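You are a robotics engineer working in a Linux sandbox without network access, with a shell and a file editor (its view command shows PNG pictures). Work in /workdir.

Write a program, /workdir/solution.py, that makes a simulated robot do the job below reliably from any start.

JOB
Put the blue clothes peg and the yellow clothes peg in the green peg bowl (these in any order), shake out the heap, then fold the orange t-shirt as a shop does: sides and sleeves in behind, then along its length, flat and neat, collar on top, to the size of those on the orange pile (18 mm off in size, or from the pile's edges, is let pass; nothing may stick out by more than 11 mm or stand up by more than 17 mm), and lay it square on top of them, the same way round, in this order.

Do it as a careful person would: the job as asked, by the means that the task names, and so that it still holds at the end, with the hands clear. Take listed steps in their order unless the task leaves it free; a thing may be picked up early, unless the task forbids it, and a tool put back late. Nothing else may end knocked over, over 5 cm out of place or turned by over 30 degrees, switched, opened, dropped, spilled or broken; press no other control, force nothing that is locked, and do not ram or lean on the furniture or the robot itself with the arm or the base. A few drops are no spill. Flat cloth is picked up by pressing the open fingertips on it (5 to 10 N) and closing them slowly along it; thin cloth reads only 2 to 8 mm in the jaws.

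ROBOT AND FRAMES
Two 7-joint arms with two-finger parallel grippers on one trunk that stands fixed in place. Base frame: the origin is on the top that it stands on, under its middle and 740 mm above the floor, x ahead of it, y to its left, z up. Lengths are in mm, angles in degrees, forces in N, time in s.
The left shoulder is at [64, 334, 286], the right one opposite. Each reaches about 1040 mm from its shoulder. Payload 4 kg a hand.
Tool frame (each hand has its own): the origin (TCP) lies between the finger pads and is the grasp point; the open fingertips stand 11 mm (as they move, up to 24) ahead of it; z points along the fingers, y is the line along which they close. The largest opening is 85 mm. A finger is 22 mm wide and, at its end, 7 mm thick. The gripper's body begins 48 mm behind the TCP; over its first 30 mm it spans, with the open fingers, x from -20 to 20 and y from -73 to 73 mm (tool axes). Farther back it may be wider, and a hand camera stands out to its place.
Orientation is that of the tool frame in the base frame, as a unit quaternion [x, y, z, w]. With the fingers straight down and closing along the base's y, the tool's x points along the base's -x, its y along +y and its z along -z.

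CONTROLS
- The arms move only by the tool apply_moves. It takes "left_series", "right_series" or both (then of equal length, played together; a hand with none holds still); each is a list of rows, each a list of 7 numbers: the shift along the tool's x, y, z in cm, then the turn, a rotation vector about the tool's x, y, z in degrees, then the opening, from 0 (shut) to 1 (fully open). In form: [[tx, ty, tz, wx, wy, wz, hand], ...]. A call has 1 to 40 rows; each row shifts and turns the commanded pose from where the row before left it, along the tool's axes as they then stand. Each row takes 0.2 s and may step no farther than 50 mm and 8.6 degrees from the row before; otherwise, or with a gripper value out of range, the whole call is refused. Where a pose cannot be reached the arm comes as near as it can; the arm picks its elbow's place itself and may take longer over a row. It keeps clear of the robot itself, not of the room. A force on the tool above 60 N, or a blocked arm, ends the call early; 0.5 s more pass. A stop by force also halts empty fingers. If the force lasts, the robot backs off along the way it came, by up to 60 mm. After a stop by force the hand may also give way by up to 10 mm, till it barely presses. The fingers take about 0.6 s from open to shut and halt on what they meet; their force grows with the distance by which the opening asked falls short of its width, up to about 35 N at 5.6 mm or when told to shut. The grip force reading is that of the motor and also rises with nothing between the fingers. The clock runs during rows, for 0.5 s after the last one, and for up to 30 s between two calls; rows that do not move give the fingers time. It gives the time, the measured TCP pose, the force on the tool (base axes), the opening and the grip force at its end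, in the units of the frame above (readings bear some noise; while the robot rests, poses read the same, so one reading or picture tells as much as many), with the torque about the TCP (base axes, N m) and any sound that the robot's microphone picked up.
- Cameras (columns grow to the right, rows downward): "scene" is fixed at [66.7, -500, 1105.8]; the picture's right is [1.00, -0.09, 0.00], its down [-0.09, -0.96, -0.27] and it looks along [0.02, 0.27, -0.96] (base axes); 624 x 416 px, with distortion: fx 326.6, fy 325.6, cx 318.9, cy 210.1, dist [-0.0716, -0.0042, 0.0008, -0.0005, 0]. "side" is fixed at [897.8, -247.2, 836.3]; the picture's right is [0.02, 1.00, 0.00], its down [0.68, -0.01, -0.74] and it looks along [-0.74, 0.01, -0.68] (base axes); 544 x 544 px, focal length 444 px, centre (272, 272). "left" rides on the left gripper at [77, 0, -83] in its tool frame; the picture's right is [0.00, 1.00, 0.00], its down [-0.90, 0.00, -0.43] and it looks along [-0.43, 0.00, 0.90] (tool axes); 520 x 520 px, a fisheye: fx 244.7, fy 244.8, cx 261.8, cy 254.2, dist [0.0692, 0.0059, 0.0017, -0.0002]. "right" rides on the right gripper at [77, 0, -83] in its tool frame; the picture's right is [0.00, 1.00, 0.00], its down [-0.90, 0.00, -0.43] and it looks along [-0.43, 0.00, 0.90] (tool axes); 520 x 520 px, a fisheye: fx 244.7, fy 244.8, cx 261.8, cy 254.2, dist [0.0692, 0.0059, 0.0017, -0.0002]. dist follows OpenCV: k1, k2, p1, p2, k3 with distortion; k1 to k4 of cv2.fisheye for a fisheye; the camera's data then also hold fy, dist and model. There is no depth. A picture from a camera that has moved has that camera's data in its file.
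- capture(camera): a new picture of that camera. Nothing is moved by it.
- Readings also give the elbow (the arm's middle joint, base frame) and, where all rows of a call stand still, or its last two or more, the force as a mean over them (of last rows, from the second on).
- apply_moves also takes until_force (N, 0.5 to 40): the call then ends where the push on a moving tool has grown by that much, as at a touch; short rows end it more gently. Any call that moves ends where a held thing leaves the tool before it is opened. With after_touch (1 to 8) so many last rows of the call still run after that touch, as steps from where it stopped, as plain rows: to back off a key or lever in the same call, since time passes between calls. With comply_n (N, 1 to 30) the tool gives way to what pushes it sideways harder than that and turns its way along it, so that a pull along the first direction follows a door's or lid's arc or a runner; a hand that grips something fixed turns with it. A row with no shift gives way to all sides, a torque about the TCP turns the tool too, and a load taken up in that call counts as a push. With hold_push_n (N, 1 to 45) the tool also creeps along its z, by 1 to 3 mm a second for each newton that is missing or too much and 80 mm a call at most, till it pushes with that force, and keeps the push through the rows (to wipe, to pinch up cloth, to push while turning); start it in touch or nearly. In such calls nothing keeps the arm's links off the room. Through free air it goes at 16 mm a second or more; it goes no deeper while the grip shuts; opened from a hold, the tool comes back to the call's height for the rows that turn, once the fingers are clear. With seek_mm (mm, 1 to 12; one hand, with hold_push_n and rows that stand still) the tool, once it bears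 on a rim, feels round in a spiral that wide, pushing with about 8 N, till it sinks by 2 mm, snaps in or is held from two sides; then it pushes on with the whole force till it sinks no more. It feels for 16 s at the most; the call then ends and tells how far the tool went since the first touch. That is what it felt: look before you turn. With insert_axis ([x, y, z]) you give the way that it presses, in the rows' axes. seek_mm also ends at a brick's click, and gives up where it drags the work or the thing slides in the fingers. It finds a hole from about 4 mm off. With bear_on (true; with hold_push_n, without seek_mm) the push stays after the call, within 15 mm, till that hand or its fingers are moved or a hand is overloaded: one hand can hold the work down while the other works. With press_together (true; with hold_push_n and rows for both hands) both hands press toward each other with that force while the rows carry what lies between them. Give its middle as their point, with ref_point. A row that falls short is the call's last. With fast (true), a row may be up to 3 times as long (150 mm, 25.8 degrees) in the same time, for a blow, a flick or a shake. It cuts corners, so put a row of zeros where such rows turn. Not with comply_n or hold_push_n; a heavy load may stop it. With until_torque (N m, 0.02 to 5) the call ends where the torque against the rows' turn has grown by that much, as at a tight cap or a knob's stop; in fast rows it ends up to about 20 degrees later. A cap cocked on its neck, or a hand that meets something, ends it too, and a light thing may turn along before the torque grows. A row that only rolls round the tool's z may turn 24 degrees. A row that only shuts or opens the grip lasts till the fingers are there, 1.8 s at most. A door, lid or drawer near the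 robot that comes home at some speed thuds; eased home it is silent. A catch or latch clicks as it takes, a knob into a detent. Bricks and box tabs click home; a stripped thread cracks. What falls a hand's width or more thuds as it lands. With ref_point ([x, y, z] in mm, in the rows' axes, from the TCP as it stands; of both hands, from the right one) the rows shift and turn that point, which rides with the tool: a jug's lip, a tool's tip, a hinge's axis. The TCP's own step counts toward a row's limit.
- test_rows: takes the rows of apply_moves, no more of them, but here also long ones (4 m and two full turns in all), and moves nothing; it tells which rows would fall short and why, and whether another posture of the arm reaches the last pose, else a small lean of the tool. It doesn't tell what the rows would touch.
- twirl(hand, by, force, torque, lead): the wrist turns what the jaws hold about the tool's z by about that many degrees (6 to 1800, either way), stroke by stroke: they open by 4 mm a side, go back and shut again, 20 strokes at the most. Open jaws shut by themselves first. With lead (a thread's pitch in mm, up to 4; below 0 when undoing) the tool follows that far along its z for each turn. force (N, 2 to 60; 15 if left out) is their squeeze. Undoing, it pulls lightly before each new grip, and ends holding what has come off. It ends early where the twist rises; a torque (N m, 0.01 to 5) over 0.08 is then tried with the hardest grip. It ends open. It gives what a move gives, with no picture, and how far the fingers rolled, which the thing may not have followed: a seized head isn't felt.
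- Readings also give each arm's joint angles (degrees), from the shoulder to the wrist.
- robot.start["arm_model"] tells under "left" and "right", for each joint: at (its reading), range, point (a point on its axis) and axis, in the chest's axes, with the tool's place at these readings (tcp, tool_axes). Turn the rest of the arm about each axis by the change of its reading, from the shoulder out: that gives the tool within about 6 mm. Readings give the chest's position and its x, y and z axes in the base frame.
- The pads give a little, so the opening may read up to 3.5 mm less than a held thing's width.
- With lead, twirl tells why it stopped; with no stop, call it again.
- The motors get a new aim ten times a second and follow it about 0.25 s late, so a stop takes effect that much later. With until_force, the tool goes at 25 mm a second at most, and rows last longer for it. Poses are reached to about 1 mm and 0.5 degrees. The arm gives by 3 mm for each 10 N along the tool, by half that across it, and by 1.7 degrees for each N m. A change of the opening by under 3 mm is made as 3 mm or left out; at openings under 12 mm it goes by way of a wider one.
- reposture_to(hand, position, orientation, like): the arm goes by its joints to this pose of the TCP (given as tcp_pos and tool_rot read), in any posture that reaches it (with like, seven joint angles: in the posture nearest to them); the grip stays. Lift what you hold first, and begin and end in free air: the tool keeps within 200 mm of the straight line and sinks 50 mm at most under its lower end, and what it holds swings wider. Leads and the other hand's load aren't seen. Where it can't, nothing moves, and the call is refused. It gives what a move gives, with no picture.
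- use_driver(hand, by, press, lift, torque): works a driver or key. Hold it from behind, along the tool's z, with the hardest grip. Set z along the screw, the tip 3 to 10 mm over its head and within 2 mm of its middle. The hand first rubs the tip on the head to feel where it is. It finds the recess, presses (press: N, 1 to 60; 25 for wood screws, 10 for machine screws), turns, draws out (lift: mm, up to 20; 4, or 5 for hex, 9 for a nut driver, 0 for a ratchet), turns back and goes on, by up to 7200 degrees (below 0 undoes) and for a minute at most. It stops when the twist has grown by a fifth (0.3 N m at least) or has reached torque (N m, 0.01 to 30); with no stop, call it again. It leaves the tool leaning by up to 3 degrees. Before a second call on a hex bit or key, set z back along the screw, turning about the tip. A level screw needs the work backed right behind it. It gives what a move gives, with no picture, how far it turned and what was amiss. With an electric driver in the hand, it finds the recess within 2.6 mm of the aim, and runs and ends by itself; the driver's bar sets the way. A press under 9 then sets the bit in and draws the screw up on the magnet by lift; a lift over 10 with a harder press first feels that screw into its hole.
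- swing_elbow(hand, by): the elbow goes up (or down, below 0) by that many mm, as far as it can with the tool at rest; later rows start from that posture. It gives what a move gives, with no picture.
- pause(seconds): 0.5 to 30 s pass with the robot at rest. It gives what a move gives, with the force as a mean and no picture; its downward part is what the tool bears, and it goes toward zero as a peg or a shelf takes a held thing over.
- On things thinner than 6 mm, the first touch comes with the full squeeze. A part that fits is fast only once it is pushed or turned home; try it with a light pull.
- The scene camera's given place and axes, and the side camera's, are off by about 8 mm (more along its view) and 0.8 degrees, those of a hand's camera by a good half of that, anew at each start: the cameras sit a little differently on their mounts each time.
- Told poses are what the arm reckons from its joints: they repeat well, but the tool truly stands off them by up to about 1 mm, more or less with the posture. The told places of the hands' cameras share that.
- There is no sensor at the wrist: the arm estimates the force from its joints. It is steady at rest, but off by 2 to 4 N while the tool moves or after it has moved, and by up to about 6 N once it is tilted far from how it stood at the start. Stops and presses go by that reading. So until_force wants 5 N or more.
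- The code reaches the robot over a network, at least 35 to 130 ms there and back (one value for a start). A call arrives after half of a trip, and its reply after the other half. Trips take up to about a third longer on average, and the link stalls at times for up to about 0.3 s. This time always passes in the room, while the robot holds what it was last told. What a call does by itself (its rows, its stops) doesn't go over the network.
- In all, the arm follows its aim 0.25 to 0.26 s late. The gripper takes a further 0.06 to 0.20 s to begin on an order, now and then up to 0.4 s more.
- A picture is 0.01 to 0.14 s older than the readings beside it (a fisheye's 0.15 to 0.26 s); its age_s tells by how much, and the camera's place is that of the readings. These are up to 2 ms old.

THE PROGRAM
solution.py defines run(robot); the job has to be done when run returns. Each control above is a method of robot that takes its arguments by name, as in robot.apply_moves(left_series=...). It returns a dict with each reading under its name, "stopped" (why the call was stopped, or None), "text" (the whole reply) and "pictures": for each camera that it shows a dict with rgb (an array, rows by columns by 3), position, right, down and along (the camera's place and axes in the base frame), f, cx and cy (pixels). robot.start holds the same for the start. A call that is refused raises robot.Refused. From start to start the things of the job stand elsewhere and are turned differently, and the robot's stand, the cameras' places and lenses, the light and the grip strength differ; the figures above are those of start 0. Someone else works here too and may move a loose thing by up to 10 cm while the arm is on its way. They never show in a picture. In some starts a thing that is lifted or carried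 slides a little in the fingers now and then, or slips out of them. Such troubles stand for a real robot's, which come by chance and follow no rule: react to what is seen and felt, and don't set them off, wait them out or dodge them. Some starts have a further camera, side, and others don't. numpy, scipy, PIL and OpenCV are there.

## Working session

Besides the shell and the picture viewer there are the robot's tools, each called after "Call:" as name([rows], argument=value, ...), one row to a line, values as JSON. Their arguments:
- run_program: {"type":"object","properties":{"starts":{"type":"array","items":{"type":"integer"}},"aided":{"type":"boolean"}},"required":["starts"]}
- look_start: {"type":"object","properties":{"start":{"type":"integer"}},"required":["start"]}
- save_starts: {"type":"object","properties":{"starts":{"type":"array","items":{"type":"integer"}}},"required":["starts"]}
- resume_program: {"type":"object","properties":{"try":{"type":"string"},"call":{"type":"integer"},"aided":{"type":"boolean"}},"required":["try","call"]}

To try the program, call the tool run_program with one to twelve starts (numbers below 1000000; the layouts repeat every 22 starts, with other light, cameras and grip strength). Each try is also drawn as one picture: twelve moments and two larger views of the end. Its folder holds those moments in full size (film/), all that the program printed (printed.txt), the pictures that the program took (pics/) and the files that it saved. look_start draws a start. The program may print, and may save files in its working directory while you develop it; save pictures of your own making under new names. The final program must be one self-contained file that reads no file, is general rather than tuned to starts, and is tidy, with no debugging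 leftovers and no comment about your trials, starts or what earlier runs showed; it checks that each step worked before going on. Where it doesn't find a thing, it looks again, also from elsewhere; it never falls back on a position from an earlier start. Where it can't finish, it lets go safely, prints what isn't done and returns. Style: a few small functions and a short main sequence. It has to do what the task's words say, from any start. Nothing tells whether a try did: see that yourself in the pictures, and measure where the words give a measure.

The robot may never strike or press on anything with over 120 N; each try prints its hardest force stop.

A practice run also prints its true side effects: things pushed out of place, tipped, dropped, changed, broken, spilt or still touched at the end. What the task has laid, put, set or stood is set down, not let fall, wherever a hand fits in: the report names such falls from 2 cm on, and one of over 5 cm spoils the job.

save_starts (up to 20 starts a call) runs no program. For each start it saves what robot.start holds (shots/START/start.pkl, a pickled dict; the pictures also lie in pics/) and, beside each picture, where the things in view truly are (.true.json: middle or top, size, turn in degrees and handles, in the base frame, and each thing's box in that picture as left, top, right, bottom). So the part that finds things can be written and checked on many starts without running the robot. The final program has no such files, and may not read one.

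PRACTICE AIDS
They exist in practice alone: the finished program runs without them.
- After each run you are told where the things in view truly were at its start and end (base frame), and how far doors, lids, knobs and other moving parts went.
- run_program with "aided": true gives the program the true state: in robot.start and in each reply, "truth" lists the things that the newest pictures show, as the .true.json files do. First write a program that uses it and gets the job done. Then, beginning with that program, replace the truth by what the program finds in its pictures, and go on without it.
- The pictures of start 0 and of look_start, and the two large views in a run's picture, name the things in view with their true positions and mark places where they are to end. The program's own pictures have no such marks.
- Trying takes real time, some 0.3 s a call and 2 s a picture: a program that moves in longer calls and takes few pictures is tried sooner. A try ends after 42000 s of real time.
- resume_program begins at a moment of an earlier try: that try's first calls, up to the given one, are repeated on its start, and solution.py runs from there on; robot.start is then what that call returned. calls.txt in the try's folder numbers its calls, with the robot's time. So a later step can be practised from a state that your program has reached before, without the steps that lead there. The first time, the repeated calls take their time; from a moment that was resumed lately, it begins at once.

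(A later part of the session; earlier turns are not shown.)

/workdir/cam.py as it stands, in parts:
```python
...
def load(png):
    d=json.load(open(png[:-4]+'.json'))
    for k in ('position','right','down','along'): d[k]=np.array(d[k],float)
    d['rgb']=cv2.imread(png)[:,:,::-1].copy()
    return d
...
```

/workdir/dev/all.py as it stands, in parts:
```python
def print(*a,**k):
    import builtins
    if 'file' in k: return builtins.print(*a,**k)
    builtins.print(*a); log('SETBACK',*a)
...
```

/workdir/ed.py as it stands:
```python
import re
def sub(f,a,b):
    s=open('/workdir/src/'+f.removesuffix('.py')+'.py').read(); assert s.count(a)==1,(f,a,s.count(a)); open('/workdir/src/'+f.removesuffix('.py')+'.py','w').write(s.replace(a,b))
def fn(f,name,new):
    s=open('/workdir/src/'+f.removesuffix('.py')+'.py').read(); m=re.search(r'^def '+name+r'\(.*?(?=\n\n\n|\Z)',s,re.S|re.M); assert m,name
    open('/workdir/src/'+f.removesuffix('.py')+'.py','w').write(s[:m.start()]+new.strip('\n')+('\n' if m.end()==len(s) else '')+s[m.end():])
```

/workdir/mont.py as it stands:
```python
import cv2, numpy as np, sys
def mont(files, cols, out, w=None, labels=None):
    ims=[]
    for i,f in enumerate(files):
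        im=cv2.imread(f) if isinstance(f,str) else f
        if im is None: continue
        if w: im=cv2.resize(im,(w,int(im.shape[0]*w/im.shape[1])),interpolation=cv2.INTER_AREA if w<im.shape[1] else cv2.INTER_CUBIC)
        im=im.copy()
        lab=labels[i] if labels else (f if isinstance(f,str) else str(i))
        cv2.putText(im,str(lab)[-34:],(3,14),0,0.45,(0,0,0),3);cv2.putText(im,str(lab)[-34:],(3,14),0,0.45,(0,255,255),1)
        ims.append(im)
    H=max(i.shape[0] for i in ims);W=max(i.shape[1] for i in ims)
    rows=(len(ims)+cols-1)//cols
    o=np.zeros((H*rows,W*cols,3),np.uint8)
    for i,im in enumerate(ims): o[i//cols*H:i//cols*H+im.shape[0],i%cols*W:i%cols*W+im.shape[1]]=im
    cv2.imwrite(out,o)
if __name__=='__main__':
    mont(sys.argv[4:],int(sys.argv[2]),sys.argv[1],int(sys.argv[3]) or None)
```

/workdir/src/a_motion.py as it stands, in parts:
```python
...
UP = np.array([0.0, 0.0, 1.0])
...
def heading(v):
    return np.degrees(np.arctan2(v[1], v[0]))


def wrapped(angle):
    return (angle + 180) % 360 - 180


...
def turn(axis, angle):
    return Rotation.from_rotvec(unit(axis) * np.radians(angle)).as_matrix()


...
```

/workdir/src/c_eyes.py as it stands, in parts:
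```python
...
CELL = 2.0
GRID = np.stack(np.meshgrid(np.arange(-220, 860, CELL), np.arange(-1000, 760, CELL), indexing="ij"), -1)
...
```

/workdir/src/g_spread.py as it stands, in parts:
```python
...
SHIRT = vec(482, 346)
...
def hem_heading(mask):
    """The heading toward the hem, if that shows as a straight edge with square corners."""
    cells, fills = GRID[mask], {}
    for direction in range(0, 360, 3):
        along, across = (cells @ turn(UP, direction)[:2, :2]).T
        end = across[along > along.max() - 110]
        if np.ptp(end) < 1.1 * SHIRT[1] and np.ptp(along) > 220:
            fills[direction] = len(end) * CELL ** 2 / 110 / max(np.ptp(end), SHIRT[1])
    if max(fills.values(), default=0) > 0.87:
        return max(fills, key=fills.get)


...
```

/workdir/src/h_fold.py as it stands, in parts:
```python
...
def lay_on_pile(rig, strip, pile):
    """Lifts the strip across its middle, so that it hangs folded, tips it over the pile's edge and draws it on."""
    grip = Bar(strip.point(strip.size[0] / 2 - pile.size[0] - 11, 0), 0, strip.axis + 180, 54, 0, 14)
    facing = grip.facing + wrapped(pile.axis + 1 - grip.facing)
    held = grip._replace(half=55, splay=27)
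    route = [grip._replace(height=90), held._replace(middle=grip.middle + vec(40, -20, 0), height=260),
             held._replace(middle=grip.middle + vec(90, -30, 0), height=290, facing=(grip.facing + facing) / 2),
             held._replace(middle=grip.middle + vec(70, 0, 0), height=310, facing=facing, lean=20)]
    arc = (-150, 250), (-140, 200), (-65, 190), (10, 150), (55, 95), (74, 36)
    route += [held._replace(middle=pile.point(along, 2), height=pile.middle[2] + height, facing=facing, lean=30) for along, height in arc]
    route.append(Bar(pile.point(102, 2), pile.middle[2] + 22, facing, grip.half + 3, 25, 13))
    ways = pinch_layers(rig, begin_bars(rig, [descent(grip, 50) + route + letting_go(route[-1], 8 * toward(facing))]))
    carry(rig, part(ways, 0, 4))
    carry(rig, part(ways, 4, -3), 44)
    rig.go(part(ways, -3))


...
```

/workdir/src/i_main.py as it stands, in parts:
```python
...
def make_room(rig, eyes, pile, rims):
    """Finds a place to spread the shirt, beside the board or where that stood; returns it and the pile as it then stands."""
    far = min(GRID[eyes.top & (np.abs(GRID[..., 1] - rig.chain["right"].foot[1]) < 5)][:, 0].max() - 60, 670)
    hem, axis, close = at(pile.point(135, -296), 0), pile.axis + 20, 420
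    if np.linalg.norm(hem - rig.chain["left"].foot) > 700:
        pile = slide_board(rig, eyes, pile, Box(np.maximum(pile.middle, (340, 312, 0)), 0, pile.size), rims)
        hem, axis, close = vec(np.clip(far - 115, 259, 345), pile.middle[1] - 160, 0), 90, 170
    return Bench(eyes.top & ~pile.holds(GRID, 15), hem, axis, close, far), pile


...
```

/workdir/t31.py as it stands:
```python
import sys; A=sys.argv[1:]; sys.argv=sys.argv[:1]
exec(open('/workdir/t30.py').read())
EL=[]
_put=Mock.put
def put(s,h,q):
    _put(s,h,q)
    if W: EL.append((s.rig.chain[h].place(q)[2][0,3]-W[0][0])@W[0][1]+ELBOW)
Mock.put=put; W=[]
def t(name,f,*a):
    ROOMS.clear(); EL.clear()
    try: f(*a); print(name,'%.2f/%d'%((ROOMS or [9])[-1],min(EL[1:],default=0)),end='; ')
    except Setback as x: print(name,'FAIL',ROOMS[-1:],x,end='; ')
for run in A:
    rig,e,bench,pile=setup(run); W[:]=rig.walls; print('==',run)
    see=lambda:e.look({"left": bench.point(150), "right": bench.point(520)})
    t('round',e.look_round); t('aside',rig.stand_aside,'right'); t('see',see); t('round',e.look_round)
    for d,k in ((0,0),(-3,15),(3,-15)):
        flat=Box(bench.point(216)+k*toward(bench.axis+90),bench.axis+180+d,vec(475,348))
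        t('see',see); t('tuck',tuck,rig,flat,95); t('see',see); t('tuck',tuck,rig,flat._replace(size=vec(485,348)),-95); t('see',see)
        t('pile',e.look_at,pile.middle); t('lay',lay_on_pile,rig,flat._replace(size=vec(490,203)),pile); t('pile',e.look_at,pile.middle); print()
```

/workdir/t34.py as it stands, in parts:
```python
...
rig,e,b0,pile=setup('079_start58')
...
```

```bash
cd /workdir && cat off.py | head -30 && cat > t49.py <<'E'
from off import *
import re
for f in sorted(glob.glob('runs/07[6-9]*/m*.npz')+glob.glob('runs/08*/m*.npz')):
    d=np.load(f); mask=d['mask']; t=json.loads(str(d['truth']))
    cells, fills = GRID[mask], {}
    for direction in range(0, 360, 3):
        along, across = (cells @ turn(UP, direction)[:2, :2]).T
        end = across[along > along.max() - 110]
        if np.ptp(end) < 1.1 * SHIRT[1] and np.ptp(along) > 220:
            fills[direction] = (len(end) * CELL ** 2 / 110 / max(np.ptp(end), SHIRT[1]),len(end) * CELL ** 2 / 110 / np.ptp(end),np.ptp(end))
    if not fills: continue
    k=max(fills,key=fills.get); v=fills[k]
    if 0.78<v[0]<0.89:
        c=np.array(t['own_corners']); th=heading(c[:2].mean(0)-np.array(t['neck']))
        print(f[5:],int(re.search(r'start(\d+)',f)[1])%22,'%.3f %.3f %d'%v,'dir',k,'true',int(th%360),'hemw',int(np.linalg.norm(c[0]-c[1])),str(d['text'])[:8],t['lies_open'])
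E
./py t49.py | sort -k3
```

```text
import pickle,glob,time
for f in sorted(glob.glob('/workdir/src/*.py')): exec(open(f).read())
class Fake:
    Refused=KeyError
    def __init__(s,n=0): s.start=pickle.load(open(f'/workdir/shots/{n}/start.pkl','rb'))
def I(v): return np.round(np.asarray(v,float)).astype(int).tolist()
import cam, json, os
from mont import mont
def views(run,mounts=None,sel=slice(None),side=False):
    d=f'/workdir/runs/{run}'; n=int(run.split('start')[1])
    if mounts is None:
        mounts={c:np.zeros(6) for c in ('left','right','scene','side')}
        if os.path.exists(d+'/mounts.json'): mounts.update({k:np.array(v) for k,v in json.load(open(d+'/mounts.json')).items()})
    rig=Rig(Fake(n%22)); caps=[json.loads(l) for l in open(d+'/caps.jsonl')]
    F=sorted(glob.glob(d+'/pics/*.png'),key=lambda f:(int(os.path.basename(f).split('_')[0]),f)); k=len(F)-len(caps); out=[]
    for i,f in list(enumerate(F))[sel]:
        c=f[:-4].split('_')[-1]
        if c=='side' and not side: continue
        if i>=k: rig.state=caps[i-k]
        v=View(cam.load(f),c,mounts,rig.body(c)); v.file=f; v.state=rig.state; out.append(v)
    return out
def px(p): return (int(round(GRID.shape[1]-1-(p[1]-GRID[0,0,1])/CELL)),int(round(GRID.shape[0]-1-(p[0]-GRID[0,0,0])/CELL)))
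def poly(im,P,col=(0,255,0),closed=True): cv2.polylines(im,[np.array([px(p) for p in P])],closed,col,1,cv2.LINE_AA)
def edge(im,m,col=(255,255,0)): im[show(m&~ndimage.binary_erosion(m))]=col
def show(im):  # x up, y left
    return np.ascontiguousarray(im[::-1,::-1])
def rgbtop(v,z=0):
    c,s=v.top(z); return show((np.clip(np.exp(c)-4,0,255)*s[...,None]).astype(np.uint8)[...,::-1])
def grey(a,lo,hi): return show(cv2.cvtColor(np.clip((np.nan_to_num(a,nan=lo)-lo)/(hi-lo)*255,0,255).astype(np.uint8),cv2.COLOR_GRAY2BGR))
class Mock(Fake):
082_start103/m32.npz 15 0.780 0.780 349 dir 6 true 242 hemw 257 th_ends  0.58
078_start37/m29.npz 15 0.781 0.858 314 dir 60 true 78 hemw 288 th_ends  0.57
079_start59/m15.npz 15 0.783 0.783 379 dir 348 true 105 hemw 282 th_ends  0.59
079_start33/m08.npz 11 0.785 0.785 375 dir 12 true 252 hemw 319 th_ends  0.59
079_start59/m16.npz 15 0.785 0.785 379 dir 348 true 105 hemw 282 sleeves  0.59
083_start51/m14.npz 7 0.786 0.786 347 dir 246 true 94 hemw 194 tuck hem 0.73
078_start26/m24.npz 4 0.786 0.786 370 dir 6 true 243 hemw 298 th_ends  0.65
078_start31/m03.npz 9 0.786 0.786 373 dir 9 true 243 hemw 304 th_ends  0.69
079_start58/m32.npz 14 0.787 0.787 361 dir 24 true 97 hemw 254 the_end  0.32
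083_start168/m26.npz 14 0.788 0.817 333 dir 246 true 97 hemw 206 tuck hem 0.69
079_start44/m13.npz 0 0.789 0.789 366 dir 348 true 110 hemw 293 th_ends  0.66
079_start58/m04.npz 14 0.789 0.789 369 dir 24 true 84 hemw 226 the_end  0.31
083_start42/m06.npz 20 0.790 0.790 354 dir 243 true 97 hemw 185 tuck hem 0.71
083_start45/m11.npz 1 0.791 0.791 346 dir 246 true 97 hemw 208 tuck hem 0.73
078_start37/m27.npz 15 0.791 0.791 361 dir 243 true 86 hemw 295 the_hem  0.78
082_start125/m18.npz 15 0.792 0.792 360 dir 9 true 246 hemw 225 th_ends  0.52
079_start59/m18.npz 15 0.792 0.792 369 dir 15 true 245 hemw 215 th_ends  0.65
083_start51/m19.npz 7 0.792 0.792 371 dir 18 true 248 hemw 296 th_ends  0.65
083_start45/m08.npz 1 0.792 0.792 373 dir 15 true 239 hemw 200 th_ends  0.64
083_start169/m26.npz 15 0.792 0.792 375 dir 348 true 102 hemw 293 th_ends  0.54
079_start58/m12.npz 14 0.793 0.793 371 dir 342 true 266 hemw 84 _corner  0.33
078_start25/m03.npz 3 0.794 0.794 369 dir 6 true 238 hemw 295 th_ends  0.66
079_start44/m23.npz 0 0.795 0.795 373 dir 12 true 249 hemw 302 th_ends  0.6
083_start168/m31.npz 14 0.795 0.795 374 dir 351 true 106 hemw 262 th_ends  0.47
079_start59/m37.npz 15 0.795 0.795 375 dir 24 true 265 hemw 306 th_ends  0.51
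079_start59/m05.npz 15 0.795 0.893 308 dir 66 true 67 hemw 260 sleeves  0.53
078_start28/m02.npz 6 0.796 0.796 373 dir 210 true 314 hemw 206 _corner  0.4
083_start51/m08.npz 7 0.796 0.796 378 dir 243 true 92 hemw 197 tuck hem 0.74
079_start34/m08.npz 12 0.798 0.798 369 dir 249 true 96 hemw 194 tuck hem 0.73
083_start51/m09.npz 7 0.798 0.798 378 dir 243 true 92 hemw 197 ar_pile  0.74
083_start45/m05.npz 1 0.798 0.952 289 dir 96 true 82 hemw 212 sleeves  0.69
078_start25/m06.npz 3 0.799 0.799 353 dir 246 true 98 hemw 184 tuck hem 0.71
082_start103/m18.npz 15 0.799 0.799 373 dir 348 true 116 hemw 235 th_ends  0.66
079_start58/m09.npz 14 0.800 0.800 360 dir 9 true 267 hemw 105 the_end  0.34
082_start125/m03.npz 15 0.800 0.800 376 dir 9 true 248 hemw 274 th_ends  0.62
083_start147/m03.npz 15 0.800 0.800 377 dir 12 true 251 hemw 297 th_ends  0.61
083_start46/m06.npz 2 0.801 0.801 346 dir 243 true 97 hemw 191 tuck hem 0.71
083_start52/m03.npz 8 0.801 0.801 360 dir 6 true 247 hemw 329 th_ends  0.6
083_start169/m06.npz 15 0.801 0.801 362 dir 219 true 73 hemw 178 tuck hem 0.72
083_start169/m10.npz 15 0.801 0.801 369 dir 18 true 254 hemw 278 th_ends  0.53
079_start27/m03.npz 5 0.801 0.801 373 dir 15 true 249 hemw 307 th_ends  0.63
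079_start35/m03.npz 13 0.801 0.801 374 dir 12 true 248 hemw 325 th_ends  0.67
083_start169/m17.npz 15 0.801 0.801 377 dir 15 true 252 hemw 295 th_ends  0.51
083_start169/m39.npz 15 0.801 0.801 377 dir 351 true 109 hemw 292 th_ends  0.56
079_start43/m06.npz 21 0.801 0.804 344 dir 246 true 97 hemw 202 tuck hem 0.71
079_start59/m14.npz 15 0.801 0.839 330 dir 12 true 57 hemw 285 _corner  0.39
079_start27/m06.npz 5 0.802 0.802 349 dir 243 true 96 hemw 185 tuck hem 0.7
079_start58/m78.npz 14 0.802 0.802 364 dir 168 true 242 hemw 132 _corner  0.32
078_start26/m03.npz 4 0.802 0.802 375 dir 6 true 239 hemw 305 th_ends  0.66
079_start32/m06.npz 10 0.803 0.803 353 dir 246 true 97 hemw 206 tuck hem 0.72
082_start81/m30.npz 15 0.803 0.803 361 dir 222 true 73 hemw 186 tuck hem 0.73
083_start42/m03.npz 20 0.803 0.803 369 dir 12 true 247 hemw 311 th_ends  0.61
083_start40/m06.npz 18 0.804 0.804 363 dir 246 true 99 hemw 206 tuck hem 0.74
083_start169/m32.npz 15 0.804 0.804 373 dir 351 true 117 hemw 248 th_ends  0.58
078_start37/m03.npz 15 0.805 0.805 376 dir 9 true 248 hemw 321 th_ends  0.65
079_start32/m03.npz 10 0.805 0.805 378 dir 15 true 247 hemw 294 th_ends  0.68
083_start146/m17.npz 14 0.806 0.806 350 dir 246 true 96 hemw 190 tuck hem 0.68
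083_start52/m06.npz 8 0.807 0.807 352 dir 243 true 97 hemw 199 tuck hem 0.72
079_start41/m03.npz 19 0.807 0.807 380 dir 15 true 243 hemw 301 th_ends  0.61
079_start39/m06.npz 17 0.807 0.815 342 dir 243 true 98 hemw 189 tuck hem 0.69
078_start37/m14.npz 15 0.808 0.808 374 dir 12 true 84 hemw 124 the_end  0.34
082_start81/m27.npz 15 0.808 0.808 377 dir 15 true 256 hemw 265 th_ends  0.53
083_start168/m23.npz 14 0.808 0.845 331 dir 15 true 271 hemw 214 th_ends  0.33
083_start169/m13.npz 15 0.809 0.809 349 dir 222 true 73 hemw 199 tuck hem 0.73
079_start35/m06.npz 13 0.809 0.809 349 dir 243 true 97 hemw 207 tuck hem 0.72
078_start36/m32.npz 14 0.809 0.809 352 dir 351 true 103 hemw 155 th_ends  0.44
082_start81/m05.npz 15 0.809 0.809 356 dir 342 true 26 hemw 304 sleeves  0.48
079_start34/m04.npz 12 0.809 0.809 366 dir 51 true 94 hemw 244 th_ends  0.51
083_start169/m15.npz 15 0.810 0.810 362 dir 141 true 272 hemw 266 ar_pile  0.39
083_start40/m03.npz 18 0.810 0.810 373 dir 18 true 250 hemw 307 th_ends  0.66
083_start46/m03.npz 2 0.810 0.810 380 dir 12 true 249 hemw 341 th_ends  0.64
079_start58/m71.npz 14 0.810 0.842 332 dir 351 true 17 hemw 315 sleeves  0.45
083_start146/m43.npz 14 0.811 0.811 346 dir 3 true 14 hemw 342 sleeves  0.41
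079_start38/m06.npz 16 0.811 0.811 348 dir 249 true 102 hemw 198 ar_pile  0.65
082_start103/m26.npz 15 0.811 0.811 366 dir 348 true 108 hemw 283 th_ends  0.56
079_start43/m03.npz 21 0.811 0.811 375 dir 18 true 252 hemw 344 th_ends  0.63
083_start169/m03.npz 15 0.811 0.811 377 dir 18 true 255 hemw 304 th_ends  0.53
082_start81/m24.npz 15 0.811 0.816 344 dir 279 true 111 hemw 77 sleeves  0.61
083_start169/m22.npz 15 0.812 0.812 357 dir 222 true 75 hemw 193 tuck hem 0.72
078_start37/m08.npz 15 0.813 0.822 342 dir 15 true 248 hemw 326 th_ends  0.59
079_start38/m05.npz 16 0.814 0.814 346 dir 252 true 102 hemw 198 tuck hem 0.65
079_start39/m03.npz 17 0.814 0.814 370 dir 9 true 247 hemw 336 th_ends  0.65
079_start44/m26.npz 0 0.815 0.815 353 dir 246 true 96 hemw 187 tuck hem 0.71
078_start26/m13.npz 4 0.815 0.815 366 dir 342 true 116 hemw 122 sleeves  0.63
082_start103/m21.npz 15 0.816 0.816 369 dir 222 true 75 hemw 184 tuck hem 0.73
078_start26/m27.npz 4 0.816 0.820 344 dir 243 true 95 hemw 175 tuck hem 0.71
079_start58/m42.npz 14 0.817 0.836 338 dir 261 true 95 hemw 248 tuck hem 0.68
079_start41/m06.npz 19 0.818 0.818 351 dir 246 true 98 hemw 205 tuck hem 0.71
082_start103/m03.npz 15 0.821 0.821 377 dir 18 true 256 hemw 300 th_ends  0.59
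079_start41/m12.npz 19 0.822 0.823 345 dir 246 true 99 hemw 205 tuck hem 0.72
078_start37/m33.npz 15 0.822 0.955 297 dir 84 true 69 hemw 216 sleeves  0.6
079_start58/m33.npz 14 0.823 0.823 376 dir 186 true 152 hemw 189 th_ends  0.36
078_start31/m06.npz 9 0.824 0.824 352 dir 240 true 96 hemw 186 tuck hem 0.71
079_start58/m27.npz 14 0.824 0.824 363 dir 258 true 104 hemw 220 tuck hem 0.74
082_start125/m10.npz 15 0.825 0.825 351 dir 222 true 76 hemw 181 tuck hem 0.71
078_start36/m10.npz 14 0.826 0.826 346 dir 357 true 38 hemw 307 sleeves  0.45
078_start28/m12.npz 6 0.826 0.826 365 dir 243 true 95 hemw 227 tuck hem 0.71
079_start33/m12.npz 11 0.826 0.826 367 dir 243 true 97 hemw 197 tuck hem 0.74
078_start36/m36.npz 14 0.831 0.831 377 dir 24 true 258 hemw 246 th_ends  0.42
083_start168/m37.npz 14 0.831 0.835 344 dir 246 true 99 hemw 184 tuck hem 0.68
079_start44/m17.npz 0 0.832 0.832 372 dir 243 true 96 hemw 175 tuck hem 0.72
083_start147/m06.npz 15 0.833 0.833 351 dir 219 true 73 hemw 182 tuck hem 0.72
083_start146/m25.npz 14 0.833 0.852 338 dir 93 true 93 hemw 291 the_hem  0.81
082_start124/m08.npz 14 0.834 0.834 372 dir 156 true 279 hemw 159 oulders  0.43
083_start51/m23.npz 7 0.834 0.834 374 dir 246 true 97 hemw 193 tuck hem 0.73
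079_start58/m79.npz 14 0.837 0.837 364 dir 15 true 117 hemw 282 the_end  0.31
082_start103/m06.npz 15 0.838 0.838 356 dir 222 true 73 hemw 176 tuck hem 0.72
078_start26/m06.npz 4 0.840 0.840 347 dir 246 true 100 hemw 193 tuck hem 0.73
079_start58/m61.npz 14 0.845 0.845 357 dir 255 true 102 hemw 254 tuck hem 0.7
078_start28/m03.npz 6 0.846 0.846 371 dir 39 true 301 hemw 307 th_ends  0.41
079_start58/m11.npz 14 0.847 0.847 350 dir 354 true 297 hemw 138 sleeves  0.4
082_start124/m15.npz 14 0.850 0.860 341 dir 357 true 353 hemw 337 sleeves  0.43
079_start58/m77.npz 14 0.854 0.854 364 dir 96 true 184 hemw 35 the_hem  0.59
079_start58/m22.npz 14 0.857 0.857 363 dir 159 true 71 hemw 106 the_end  0.31
079_start58/m23.npz 14 0.857 0.857 376 dir 324 true 100 hemw 108 th_ends  0.37
079_start33/m05.npz 11 0.861 0.922 323 dir 357 true 22 hemw 258 sleeves  0.6
079_start59/m19.npz 15 0.865 0.891 336 dir 0 true 0 hemw 316 sleeves  0.7
083_start146/m33.npz 14 0.870 0.890 338 dir 93 true 94 hemw 345 the_hem  0.83
083_start168/m35.npz 14 0.871 0.871 358 dir 12 true 20 hemw 313 oulders  0.46
078_start26/m19.npz 4 0.873 0.902 334 dir 258 true 257 hemw 263 the_hem  0.75
078_start26/m20.npz 4 0.873 0.902 334 dir 258 true 257 hemw 263 the_hem  0.75
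079_start58/m58.npz 14 0.874 0.921 328 dir 357 true 2 hemw 319 th_ends  0.5
078_start26/m18.npz 4 0.875 0.904 334 dir 258 true 257 hemw 263 sleeves  0.75
079_start38/m11.npz 16 0.877 0.905 335 dir 3 true 346 hemw 334 sleeves  0.59
079_start58/m39.npz 14 0.878 0.908 334 dir 354 true 359 hemw 316 sleeves  0.46
079_start34/m05.npz 12 0.878 0.920 330 dir 0 true 15 hemw 299 sleeves  0.69
079_start41/m10.npz 19 0.879 0.894 340 dir 60 true 84 hemw 322 th_ends  0.55
083_start146/m32.npz 14 0.881 0.885 344 dir 357 true 11 hemw 341 sleeves  0.45
079_start58/m88.npz 14 0.888 0.915 336 dir 0 true 5 hemw 326 sleeves  0.46
```

```bash
cd /workdir && python3 - <<'E'
from ed import *
sub('g_spread.py','default=0) > 0.87','default=0) > 0.86')
sub('i_main.py','far - 115, 259, 345','far - 115, 263, 345')
sub('h_fold.py','''    facing = grip.facing + wrapped(pile.axis + 1 - grip.facing)
''','''    swing = wrapped(pile.axis - grip.facing)
    facing = grip.facing + swing + np.interp(swing, [-90, -20], [1, 3.5])
''')
E
for r in 083_start169 083_start147 083_start146; do ./py t31.py $r 2>&1 | tail -12; done; ./mx.sh all
```

```text
== 083_start169
round 0.96/218; aside 9.00/230; see 1.00/253; round 0.96/212; see 0.99/173; tuck 1.00/290; see 0.99/173; tuck 0.89/190; see 0.99/226; pile 0.97/239; lay 0.11/328; pile 1.00/240; 
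see 0.99/645; tuck 0.98/323; see 0.99/199; tuck 0.53/157; see 0.99/214; pile 0.97/239; lay 0.11/327; pile 1.00/240; 
see 0.99/635; tuck 0.96/345; see 0.99/198; tuck 1.00/171; see 0.99/213; pile 0.97/239; lay 0.11/310; pile 1.00/240; 
== 083_start147
round 0.96/218; aside 9.00/230; see 1.00/255; round 0.96/213; see 0.99/176; tuck 1.00/296; see 0.96/174; tuck 0.90/193; see 0.96/226; pile 0.97/239; lay 0.11/321; pile 0.97/239; 
see 0.96/645; tuck 1.00/328; see 0.96/199; tuck 0.54/159; see 0.96/214; pile 0.97/239; lay 0.11/330; pile 0.97/239; 
see 0.96/635; tuck 0.97/350; see 0.96/199; tuck 1.00/174; see 0.96/214; pile 0.97/239; lay 0.11/323; pile 0.97/239; 
== 083_start146
round 0.96/220; aside 9.00/0; see 1.00/290; round 0.96/219; see 1.00/296; tuck 1.00/363; see 1.00/248; tuck -0.05/260; see 1.00/246; pile 1.00/248; lay 0.14/355; pile 1.00/244; 
see 1.00/246; tuck 0.65/336; see 1.00/247; tuck -0.10/260; see 1.00/246; pile 1.00/248; lay 0.14/349; pile 1.00/242; 
see 1.00/246; tuck 1.00/356; see 1.00/247; tuck -0.10/266; see 1.00/246; pile 1.00/248; lay 0.14/362; pile 1.00/245; 
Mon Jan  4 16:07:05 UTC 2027
```

Call:
run_program(starts=[190,212,234,191,213,235,256,257], aided=true)

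```text
start 190: the program ran to its end; ended at 501 s after 377 calls; force stops 0; side effects: none; picture: runs/085_start190/film.png
truly, at the start (base frame, mm): blue clothes peg middle [244.0, 76.0, 20.0], turned -144.0 degrees; green peg bowl middle [142.0, 63.0, 32.0], turned 93.0 degrees; yellow clothes peg middle [322.0, 72.0, 20.0], turned 105.0 degrees; orange t-shirt middle [35.0, -627.0, 35.0], its own corners (two of the hem, then the upper outer ends) [[114.0, -616.0, 2.0], [44.0, -650.0, 1.0], [-2.0, -533.0, 1.0], [109.0, -686.0, 3.0]], the middle of its top edge [-67.0, -596.0, 2.0], 18% lying open; folded orange t-shirt middle [237.0, -125.0, 43.0], turned 94.0 degrees; folded orange t-shirt middle [232.0, -131.0, 22.0], turned 91.0 degrees; shirt board middle [228.0, -58.0, 6.0], turned 93.0 degrees
truly, at the end (base frame, mm): blue clothes peg middle [244.0, 76.0, 20.0], turned -144.0 degrees; green peg bowl middle [142.0, 63.0, 32.0], turned 93.0 degrees; yellow clothes peg middle [322.0, 72.0, 20.0], turned 105.0 degrees; orange t-shirt middle [35.0, -627.0, 35.0], its own corners (two of the hem, then the upper outer ends) [[114.0, -616.0, 2.0], [44.0, -650.0, 1.0], [-2.0, -533.0, 1.0], [109.0, -686.0, 3.0]], the middle of its top edge [-67.0, -596.0, 2.0], 18% lying open; folded orange t-shirt middle [237.0, -125.0, 43.0], turned 94.0 degrees; folded orange t-shirt middle [232.0, -131.0, 22.0], turned 91.0 degrees; shirt board middle [228.0, -58.0, 6.0], turned 93.0 degrees
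Taking the peg anew: the blue peg is not in sight
Taking the peg anew: the blue peg is not in sight
Taking the peg anew: the blue peg is not in sight
Taking the peg anew: the blue peg is not in sight
Taking the peg anew: the blue peg is not in sight
Taking the peg anew: the blue peg is not in sight
Taking the peg anew: the blue peg is not in sight
Taking the peg anew: the blue peg is not in sight
Taking the peg anew: the blue peg is not in sight
Taking the peg anew: the blue peg is not in sight
Taking the peg anew: the blue peg is not in sight
Taking the peg anew: the blue peg is not in sight
Not done: the pegs are not in the bowl and the shirt is not folded neatly on the pile (a peg does not get into the bowl).

start 212: the program ran to its end; ended at 130 s after 76 calls; force stops 0; side effects: pile board was pushed out of place; picture: runs/085_start212/film.png
truly, at the start (base frame, mm): blue clothes peg middle [244.0, 76.0, 20.0], turned -144.0 degrees; green peg bowl middle [142.0, 63.0, 32.0], turned 93.0 degrees; yellow clothes peg middle [322.0, 72.0, 20.0], turned 105.0 degrees; orange t-shirt middle [35.0, -627.0, 35.0], its own corners (two of the hem, then the upper outer ends) [[114.0, -616.0, 2.0], [44.0, -650.0, 1.0], [-2.0, -533.0, 1.0], [109.0, -686.0, 3.0]], the middle of its top edge [-67.0, -596.0, 2.0], 18% lying open; folded orange t-shirt middle [237.0, -124.0, 43.0], turned 94.0 degrees; folded orange t-shirt middle [232.0, -131.0, 22.0], turned 91.0 degrees; shirt board middle [228.0, -58.0, 6.0], turned 93.0 degrees
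truly, at the end (base frame, mm): blue clothes peg middle [164.0, 259.0, 28.0], turned -76.0 degrees; green peg bowl middle [176.0, 262.0, 32.0], turned 102.0 degrees; yellow clothes peg middle [185.0, 264.0, 27.0], turned 105.0 degrees; orange t-shirt middle [35.0, -627.0, 35.0], its own corners (two of the hem, then the upper outer ends) [[114.0, -616.0, 2.0], [44.0, -650.0, 1.0], [-2.0, -533.0, 1.0], [109.0, -686.0, 3.0]], the middle of its top edge [-67.0, -596.0, 2.0], 18% lying open; folded orange t-shirt middle [300.0, 117.0, 43.0], turned 91.0 degrees; folded orange t-shirt middle [289.0, 111.0, 22.0], turned 86.0 degrees; shirt board middle [274.0, 139.0, 6.0], turned 97.0 degrees
Not done: the shirt is not folded neatly on the pile (there is no room beside the board).

start 234: the program ran to its end; ended at 47 s after 30 calls; force stops 0; side effects: none; picture: runs/085_start234/film.png
truly, at the start (base frame, mm): blue clothes peg middle [244.0, 76.0, 20.0], turned -144.0 degrees; green peg bowl middle [142.0, 63.0, 32.0], turned 93.0 degrees; yellow clothes peg middle [322.0, 72.0, 20.0], turned 105.0 degrees; orange t-shirt middle [35.0, -627.0, 35.0], its own corners (two of the hem, then the upper outer ends) [[114.0, -616.0, 2.0], [44.0, -650.0, 1.0], [-2.0, -533.0, 1.0], [109.0, -686.0, 3.0]], the middle of its top edge [-67.0, -596.0, 2.0], 18% lying open; folded orange t-shirt middle [237.0, -124.0, 43.0], turned 94.0 degrees; folded orange t-shirt middle [232.0, -131.0, 22.0], turned 91.0 degrees; shirt board middle [228.0, -58.0, 6.0], turned 93.0 degrees
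truly, at the end (base frame, mm): blue clothes peg middle [244.0, 76.0, 20.0], turned -144.0 degrees; green peg bowl middle [142.0, 63.0, 32.0], turned 93.0 degrees; yellow clothes peg middle [322.0, 72.0, 20.0], turned 105.0 degrees; orange t-shirt middle [35.0, -627.0, 35.0], its own corners (two of the hem, then the upper outer ends) [[114.0, -616.0, 2.0], [44.0, -650.0, 1.0], [-2.0, -533.0, 1.0], [109.0, -686.0, 3.0]], the middle of its top edge [-67.0, -596.0, 2.0], 18% lying open; folded orange t-shirt middle [237.0, -124.0, 43.0], turned 94.0 degrees; folded orange t-shirt middle [232.0, -131.0, 22.0], turned 91.0 degrees; shirt board middle [228.0, -58.0, 6.0], turned 93.0 degrees
Not done: the pegs are not in the bowl and the shirt is not folded neatly on the pile (the bowl is not in sight).

start 191: the program ran to its end; ended at 1668 s after 918 calls; force stops 0; side effects: blue clothes peg was let fall 2 cm into its place; picture: runs/085_start191/film.png
truly, at the start (base frame, mm): blue clothes peg middle [198.0, 257.0, 20.0], turned 124.0 degrees; green peg bowl middle [115.0, 170.0, 32.0], turned 136.0 degrees; yellow clothes peg middle [240.0, 300.0, 20.0], turned 148.0 degrees; orange t-shirt middle [589.0, -372.0, 35.0], its own corners (two of the hem, then the upper outer ends) [[633.0, -306.0, 2.0], [611.0, -382.0, 2.0], [494.0, -336.0, 1.0], [681.0, -357.0, 3.0]], the middle of its top edge [497.0, -427.0, 2.0], 18% lying open; folded orange t-shirt middle [313.0, 98.0, 43.0], turned 137.0 degrees; folded orange t-shirt middle [313.0, 90.0, 22.0], turned 135.0 degrees; shirt board middle [261.0, 141.0, 6.0], turned 136.0 degrees
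truly, at the end (base frame, mm): blue clothes peg middle [108.0, 172.0, 26.0], turned -100.0 degrees; green peg bowl middle [115.0, 170.0, 32.0], turned 136.0 degrees; yellow clothes peg middle [125.0, 171.0, 28.0], turned -93.0 degrees; orange t-shirt middle [328.0, 101.0, 66.0], its own corners (two of the hem, then the upper outer ends) [[298.0, -32.0, 65.0], [211.0, 52.0, 72.0], [309.0, 53.0, 64.0], [293.0, 51.0, 59.0]], the middle of its top edge [238.0, 27.0, 65.0], 28% lying open; folded orange t-shirt middle [326.0, 94.0, 43.0], turned 140.0 degrees; folded orange t-shirt middle [314.0, 90.0, 22.0], turned 135.0 degrees; shirt board middle [261.0, 141.0, 6.0], turned 136.0 degrees
truly, parts that move: light switch rocker turns from -7 (shut) to 7 (open) degrees: 7 at the start, 7 to 7 on the way, 7 at the end
Folding anew: the shirt does not lie neatly on the pile
Taking the shirt anew: a place is out of reach
Folding anew: the sides have not folded in evenly
Taking the shirt anew: a place is out of reach

start 213: the program ran to its end; ended at 636 s after 326 calls; force stops 0; side effects: none; picture: runs/085_start213/film.png
truly, at the start (base frame, mm): blue clothes peg middle [198.0, 257.0, 20.0], turned 124.0 degrees; green peg bowl middle [115.0, 170.0, 32.0], turned 136.0 degrees; yellow clothes peg middle [240.0, 300.0, 20.0], turned 148.0 degrees; orange t-shirt middle [589.0, -372.0, 35.0], its own corners (two of the hem, then the upper outer ends) [[633.0, -306.0, 2.0], [611.0, -382.0, 2.0], [494.0, -336.0, 1.0], [681.0, -357.0, 3.0]], the middle of its top edge [497.0, -427.0, 2.0], 18% lying open; folded orange t-shirt middle [313.0, 98.0, 43.0], turned 137.0 degrees; folded orange t-shirt middle [313.0, 90.0, 22.0],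 turned 135.0 degrees; shirt board middle [261.0, 141.0, 6.0], turned 136.0 degrees
truly, at the end (base frame, mm): blue clothes peg middle [108.0, 172.0, 26.0], turned -102.0 degrees; green peg bowl middle [115.0, 170.0, 32.0], turned 136.0 degrees; yellow clothes peg middle [130.0, 170.0, 29.0], turned 91.0 degrees; orange t-shirt middle [319.0, 106.0, 67.0], its own corners (two of the hem, then the upper outer ends) [[276.0, -14.0, 60.0], [195.0, 50.0, 63.0], [287.0, 62.0, 67.0], [309.0, 72.0, 79.0]], the middle of its top edge [242.0, 21.0, 69.0], 27% lying open; folded orange t-shirt middle [313.0, 99.0, 43.0], turned 137.0 degrees; folded orange t-shirt middle [313.0, 90.0, 22.0], turned 135.0 degrees; shirt board middle [261.0, 141.0, 6.0], turned 136.0 degrees
truly, parts that move: light switch rocker turns from -7 (shut) to 7 (open) degrees: 7 at the start, 7 to 7 on the way, 7 at the end

start 235: the program ran to its end; ended at 774 s after 410 calls; force stops 0; side effects: blue clothes peg was let fall 2 cm into its place; picture: runs/085_start235/film.png
truly, at the start (base frame, mm): blue clothes peg middle [198.0, 256.0, 20.0], turned 124.0 degrees; green peg bowl middle [115.0, 170.0, 32.0], turned 136.0 degrees; yellow clothes peg middle [240.0, 299.0, 20.0], turned 148.0 degrees; orange t-shirt middle [588.0, -373.0, 35.0], its own corners (two of the hem, then the upper outer ends) [[633.0, -307.0, 2.0], [610.0, -383.0, 2.0], [493.0, -337.0, 1.0], [681.0, -358.0, 3.0]], the middle of its top edge [496.0, -427.0, 2.0], 18% lying open; folded orange t-shirt middle [313.0, 98.0, 43.0], turned 137.0 degrees; folded orange t-shirt middle [313.0, 89.0, 22.0], turned 135.0 degrees; shirt board middle [260.0, 140.0, 6.0], turned 136.0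 degrees
truly, at the end (base frame, mm): blue clothes peg middle [111.0, 170.0, 26.0], turned -101.0 degrees; green peg bowl middle [115.0, 170.0, 32.0], turned 136.0 degrees; yellow clothes peg middle [131.0, 169.0, 29.0], turned 88.0 degrees; orange t-shirt middle [518.0, -394.0, 13.0], its own corners (two of the hem, then the upper outer ends) [[674.0, -460.0, -75.0], [625.0, -189.0, 2.0], [469.0, -177.0, 8.0], [484.0, -514.0, 21.0]], the middle of its top edge [433.0, -439.0, 4.0], 47% lying open; light switch rocker middle [328.0, -733.0, 453.0], turned to 7.0 degrees (shut -7.0, open 7.0)
truly, parts that move: light switch rocker turns from -7 (shut) to 7 (open) degrees: 7 at the start, 7 to 7 on the way, 7 at the end
Folding anew: the shirt does not lie square on the pile
Taking the shirt anew: stopped in row 8 (right hand): the arm was blocked (upper arm on something outside); the commanded pose is now the measured one
Not done: the shirt is not folded neatly on the pile (the shirt cannot be laid out).

start 256: the program ran to its end; ended at 777 s after 429 calls; force stops 0; side effects: pile board was pushed out of place; picture: runs/085_start256/film.png
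truly, at the start (base frame, mm): blue clothes peg middle [244.0, 76.0, 20.0], turned -144.0 degrees; green peg bowl middle [142.0, 63.0, 32.0], turned 93.0 degrees; yellow clothes peg middle [322.0, 72.0, 20.0], turned 105.0 degrees; orange t-shirt middle [35.0, -627.0, 35.0], its own corners (two of the hem, then the upper outer ends) [[114.0, -616.0, 2.0], [44.0, -650.0, 1.0], [-2.0, -533.0, 1.0], [109.0, -686.0, 3.0]], the middle of its top edge [-67.0, -596.0, 2.0], 18% lying open; folded orange t-shirt middle [237.0, -124.0, 43.0], turned 94.0 degrees; folded orange t-shirt middle [232.0, -131.0, 22.0], turned 91.0 degrees; shirt board middle [228.0, -58.0, 6.0], turned 93.0 degrees
truly, at the end (base frame, mm): blue clothes peg middle [170.0, 239.0, 28.0], turned -90.0 degrees; green peg bowl middle [181.0, 239.0, 32.0], turned 89.0 degrees; yellow clothes peg middle [192.0, 239.0, 27.0], turned 92.0 degrees; orange t-shirt middle [273.0, -170.0, 22.0], its own corners (two of the hem, then the upper outer ends) [[260.0, -260.0, 1.0], [278.0, -362.0, 11.0], [359.0, -145.0, 8.0], [220.0, -116.0, 6.0]], the middle of its top edge [276.0, -89.0, 19.0], 23% lying open; shirt board middle [268.0, 116.0, 6.0], turned 91.0 degrees; folded orange t-shirt middle [275.0, 47.0, 43.0], turned 93.0 degrees; folded orange t-shirt middle [269.0, 42.0, 22.0], turned 90.0 degrees
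Folding anew: the shirt does not lie neatly on the pile
Not done: the shirt is not folded neatly on the pile (there is no room beside the board).

start 257: the program ran to its end; ended at 1914 s after 1045 calls; force stops 0; side effects: none; picture: runs/085_start257/film.png
truly, at the start (base frame, mm): blue clothes peg middle [198.0, 256.0, 20.0], turned 124.0 degrees; green peg bowl middle [115.0, 170.0, 32.0], turned 136.0 degrees; yellow clothes peg middle [240.0, 299.0, 20.0], turned 148.0 degrees; orange t-shirt middle [588.0, -373.0, 35.0], its own corners (two of the hem, then the upper outer ends) [[633.0, -307.0, 2.0], [610.0, -383.0, 2.0], [493.0, -337.0, 1.0], [681.0, -358.0, 3.0]], the middle of its top edge [496.0, -427.0, 2.0], 18% lying open; folded orange t-shirt middle [313.0, 98.0, 43.0], turned 137.0 degrees; folded orange t-shirt middle [313.0, 89.0, 22.0], turned 135.0 degrees; shirt board middle [260.0, 140.0, 6.0], turned 136.0 degrees
truly, at the end (base frame, mm): blue clothes peg middle [110.0, 170.0, 26.0], turned -93.0 degrees; green peg bowl middle [115.0, 170.0, 32.0], turned 136.0 degrees; yellow clothes peg middle [128.0, 167.0, 28.0], turned 89.0 degrees; orange t-shirt middle [316.0, 98.0, 65.0], its own corners (two of the hem, then the upper outer ends) [[284.0, -22.0, 72.0], [175.0, 55.0, 58.0], [296.0, 58.0, 66.0], [266.0, 49.0, 59.0]], the middle of its top edge [230.0, 23.0, 60.0], 28% lying open; folded orange t-shirt middle [314.0, 99.0, 43.0], turned 137.0 degrees; folded orange t-shirt middle [313.0, 90.0, 22.0], turned 135.0 degrees; shirt board middle [260.0, 141.0, 6.0], turned 136.0 degrees
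truly, parts that move: light switch rocker turns from -7 (shut) to 7 (open) degrees: 7 at the start, 7 to 7 on the way, 7 at the end
Folding anew: the shirt does not lie neatly on the pile
Taking the shirt anew: a place is out of reach
Folding anew: the shirt does not lie neatly on the pile
```

```bash
cd /workdir; for s in 190 234 212 256; do echo == $s; grep "  > \|BENCH\|STEP push\|SETBACK" runs/085_start$s/log.txt | head -$([ $s = 190 ] && echo 8 || echo 30) | cut -c1-150; done; python3 mont.py /tmp/m.png 4 400 $(for s in 190 234; do ls runs/085_start$s/pics/*.png | grep -v side | head -9 | grep -v 000_scene; done)
```

```text
== 190
   > find_table [230, -184, 0] ax0.0 [902, 1246]
   > find_table [91, -181, 0] ax0.0 [624, 1240]
   > find_pile [237, -125, 47] ax3.1 [230, 206]
   > find_bowl [139, 65, 45] ax0.0 [113, 113]
   > find_bowl [139, 65, 45] ax0.0 [113, 113]
   > find_peg None
   > find_peg None
SETBACK Taking the peg anew: the blue peg is not in sight
== 234
   > find_table [92, -190, 0] ax0.0 [626, 1258]
   > find_table [91, -412, 0] ax0.0 [624, 778]
   > find_pile [238, -125, 47] ax3.2 [231, 207]
   > find_bowl None
   > find_bowl None
SETBACK Not done: the pegs are not in the bowl and the shirt is not folded neatly on the pile (the bowl is not in sight).
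== 212
   > find_table [226, -185, 0] ax0.0 [894, 1248]
   > find_table [91, -181, 0] ax0.0 [624, 1240]
   > find_pile [238, -124, 47] ax3.1 [231, 207]
   > find_bowl [142, 65, 45] ax0.0 [111, 111]
   > find_bowl [142, 65, 45] ax0.0 [111, 111]
   > find_peg [246, 78, 20] ax-143.0 [64, 16]
   > find_peg [249, 78, 20] ax-143.8 [66, 16]
   > find_bowl [143, 65, 45] ax0.0 [115, 115]
   > find_bowl [142, 66, 45] ax0.0 [114, 114]
   > find_peg [130, 66, 20] ax94.6 [70, 17]
   > find_bowl [142, 66, 45] ax0.0 [114, 114]
   > find_peg [323, 74, 20] ax105.0 [71, 27]
   > find_peg [324, 71, 20] ax105.2 [70, 19]
   > find_bowl [144, 63, 45] ax0.0 [115, 115]
   > find_peg [129, 61, 20] ax93.9 [70, 21]
   > find_bowl [142, 63, 45] ax0.0 [115, 115]
   > find_peg [129, 61, 20] ax93.9 [70, 21]
   > find_bowl [142, 63, 45] ax0.0 [115, 115]
   > find_peg [151, 61, 20] ax92.9 [75, 20]
STEP push_board
STEP push_board
SETBACK Not done: the shirt is not folded neatly on the pile (there is no room beside the board).
== 256
   > find_table [99, -179, 0] ax0.0 [640, 1236]
   > find_table [91, -180, 0] ax0.0 [624, 1238]
   > find_pile [238, -123, 48] ax3.3 [231, 207]
   > find_bowl [142, 66, 45] ax0.0 [112, 112]
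   > find_bowl [142, 66, 45] ax0.0 [112, 112]
   > find_peg [246, 79, 20] ax-143.0 [63, 15]
   > find_peg [247, 78, 20] ax-143.6 [67, 17]
   > find_bowl [143, 64, 45] ax0.0 [115, 115]
   > find_bowl [143, 65, 45] ax0.0 [114, 114]
   > find_peg [131, 67, 20] ax93.1 [65, 16]
   > find_bowl [143, 65, 45] ax0.0 [114, 114]
   > find_peg [324, 73, 20] ax105.3 [71, 27]
   > find_peg [323, 72, 20] ax105.8 [71, 19]
   > find_bowl [142, 64, 45] ax0.0 [116, 116]
   > find_peg [125, 64, 20] ax93.3 [71, 18]
   > find_bowl [138, 65, 45] ax0.0 [115, 115]
   > find_peg [125, 64, 20] ax93.3 [71, 18]
   > find_bowl [138, 65, 45] ax0.0 [115, 115]
   > find_peg [148, 64, 20] ax94.3 [76, 23]
STEP push_board
STEP push_board
BENCH [263, 149, 0] 90 352.0 pile [321, 309, 48] ax0.0 [231, 207]
   > find_pile [321, 305, 48] ax1.3 [231, 210]
   > find_pile [322, 308, 75] ax2.3 [240, 224]
   > find_pile [322, 306, 75] ax2.9 [241, 220]
   > find_pile [322, 307, 74] ax2.7 [242, 222]
   > find_pile [322, 306, 74] ax2.9 [242, 222]
   > find_pile [322, 307, 74] ax2.4 [241, 223]
   > find_pile [323, 305, 74] ax3.4 [242, 222]
   > find_pile [323, 306, 74] ax3.5 [241, 222]
```

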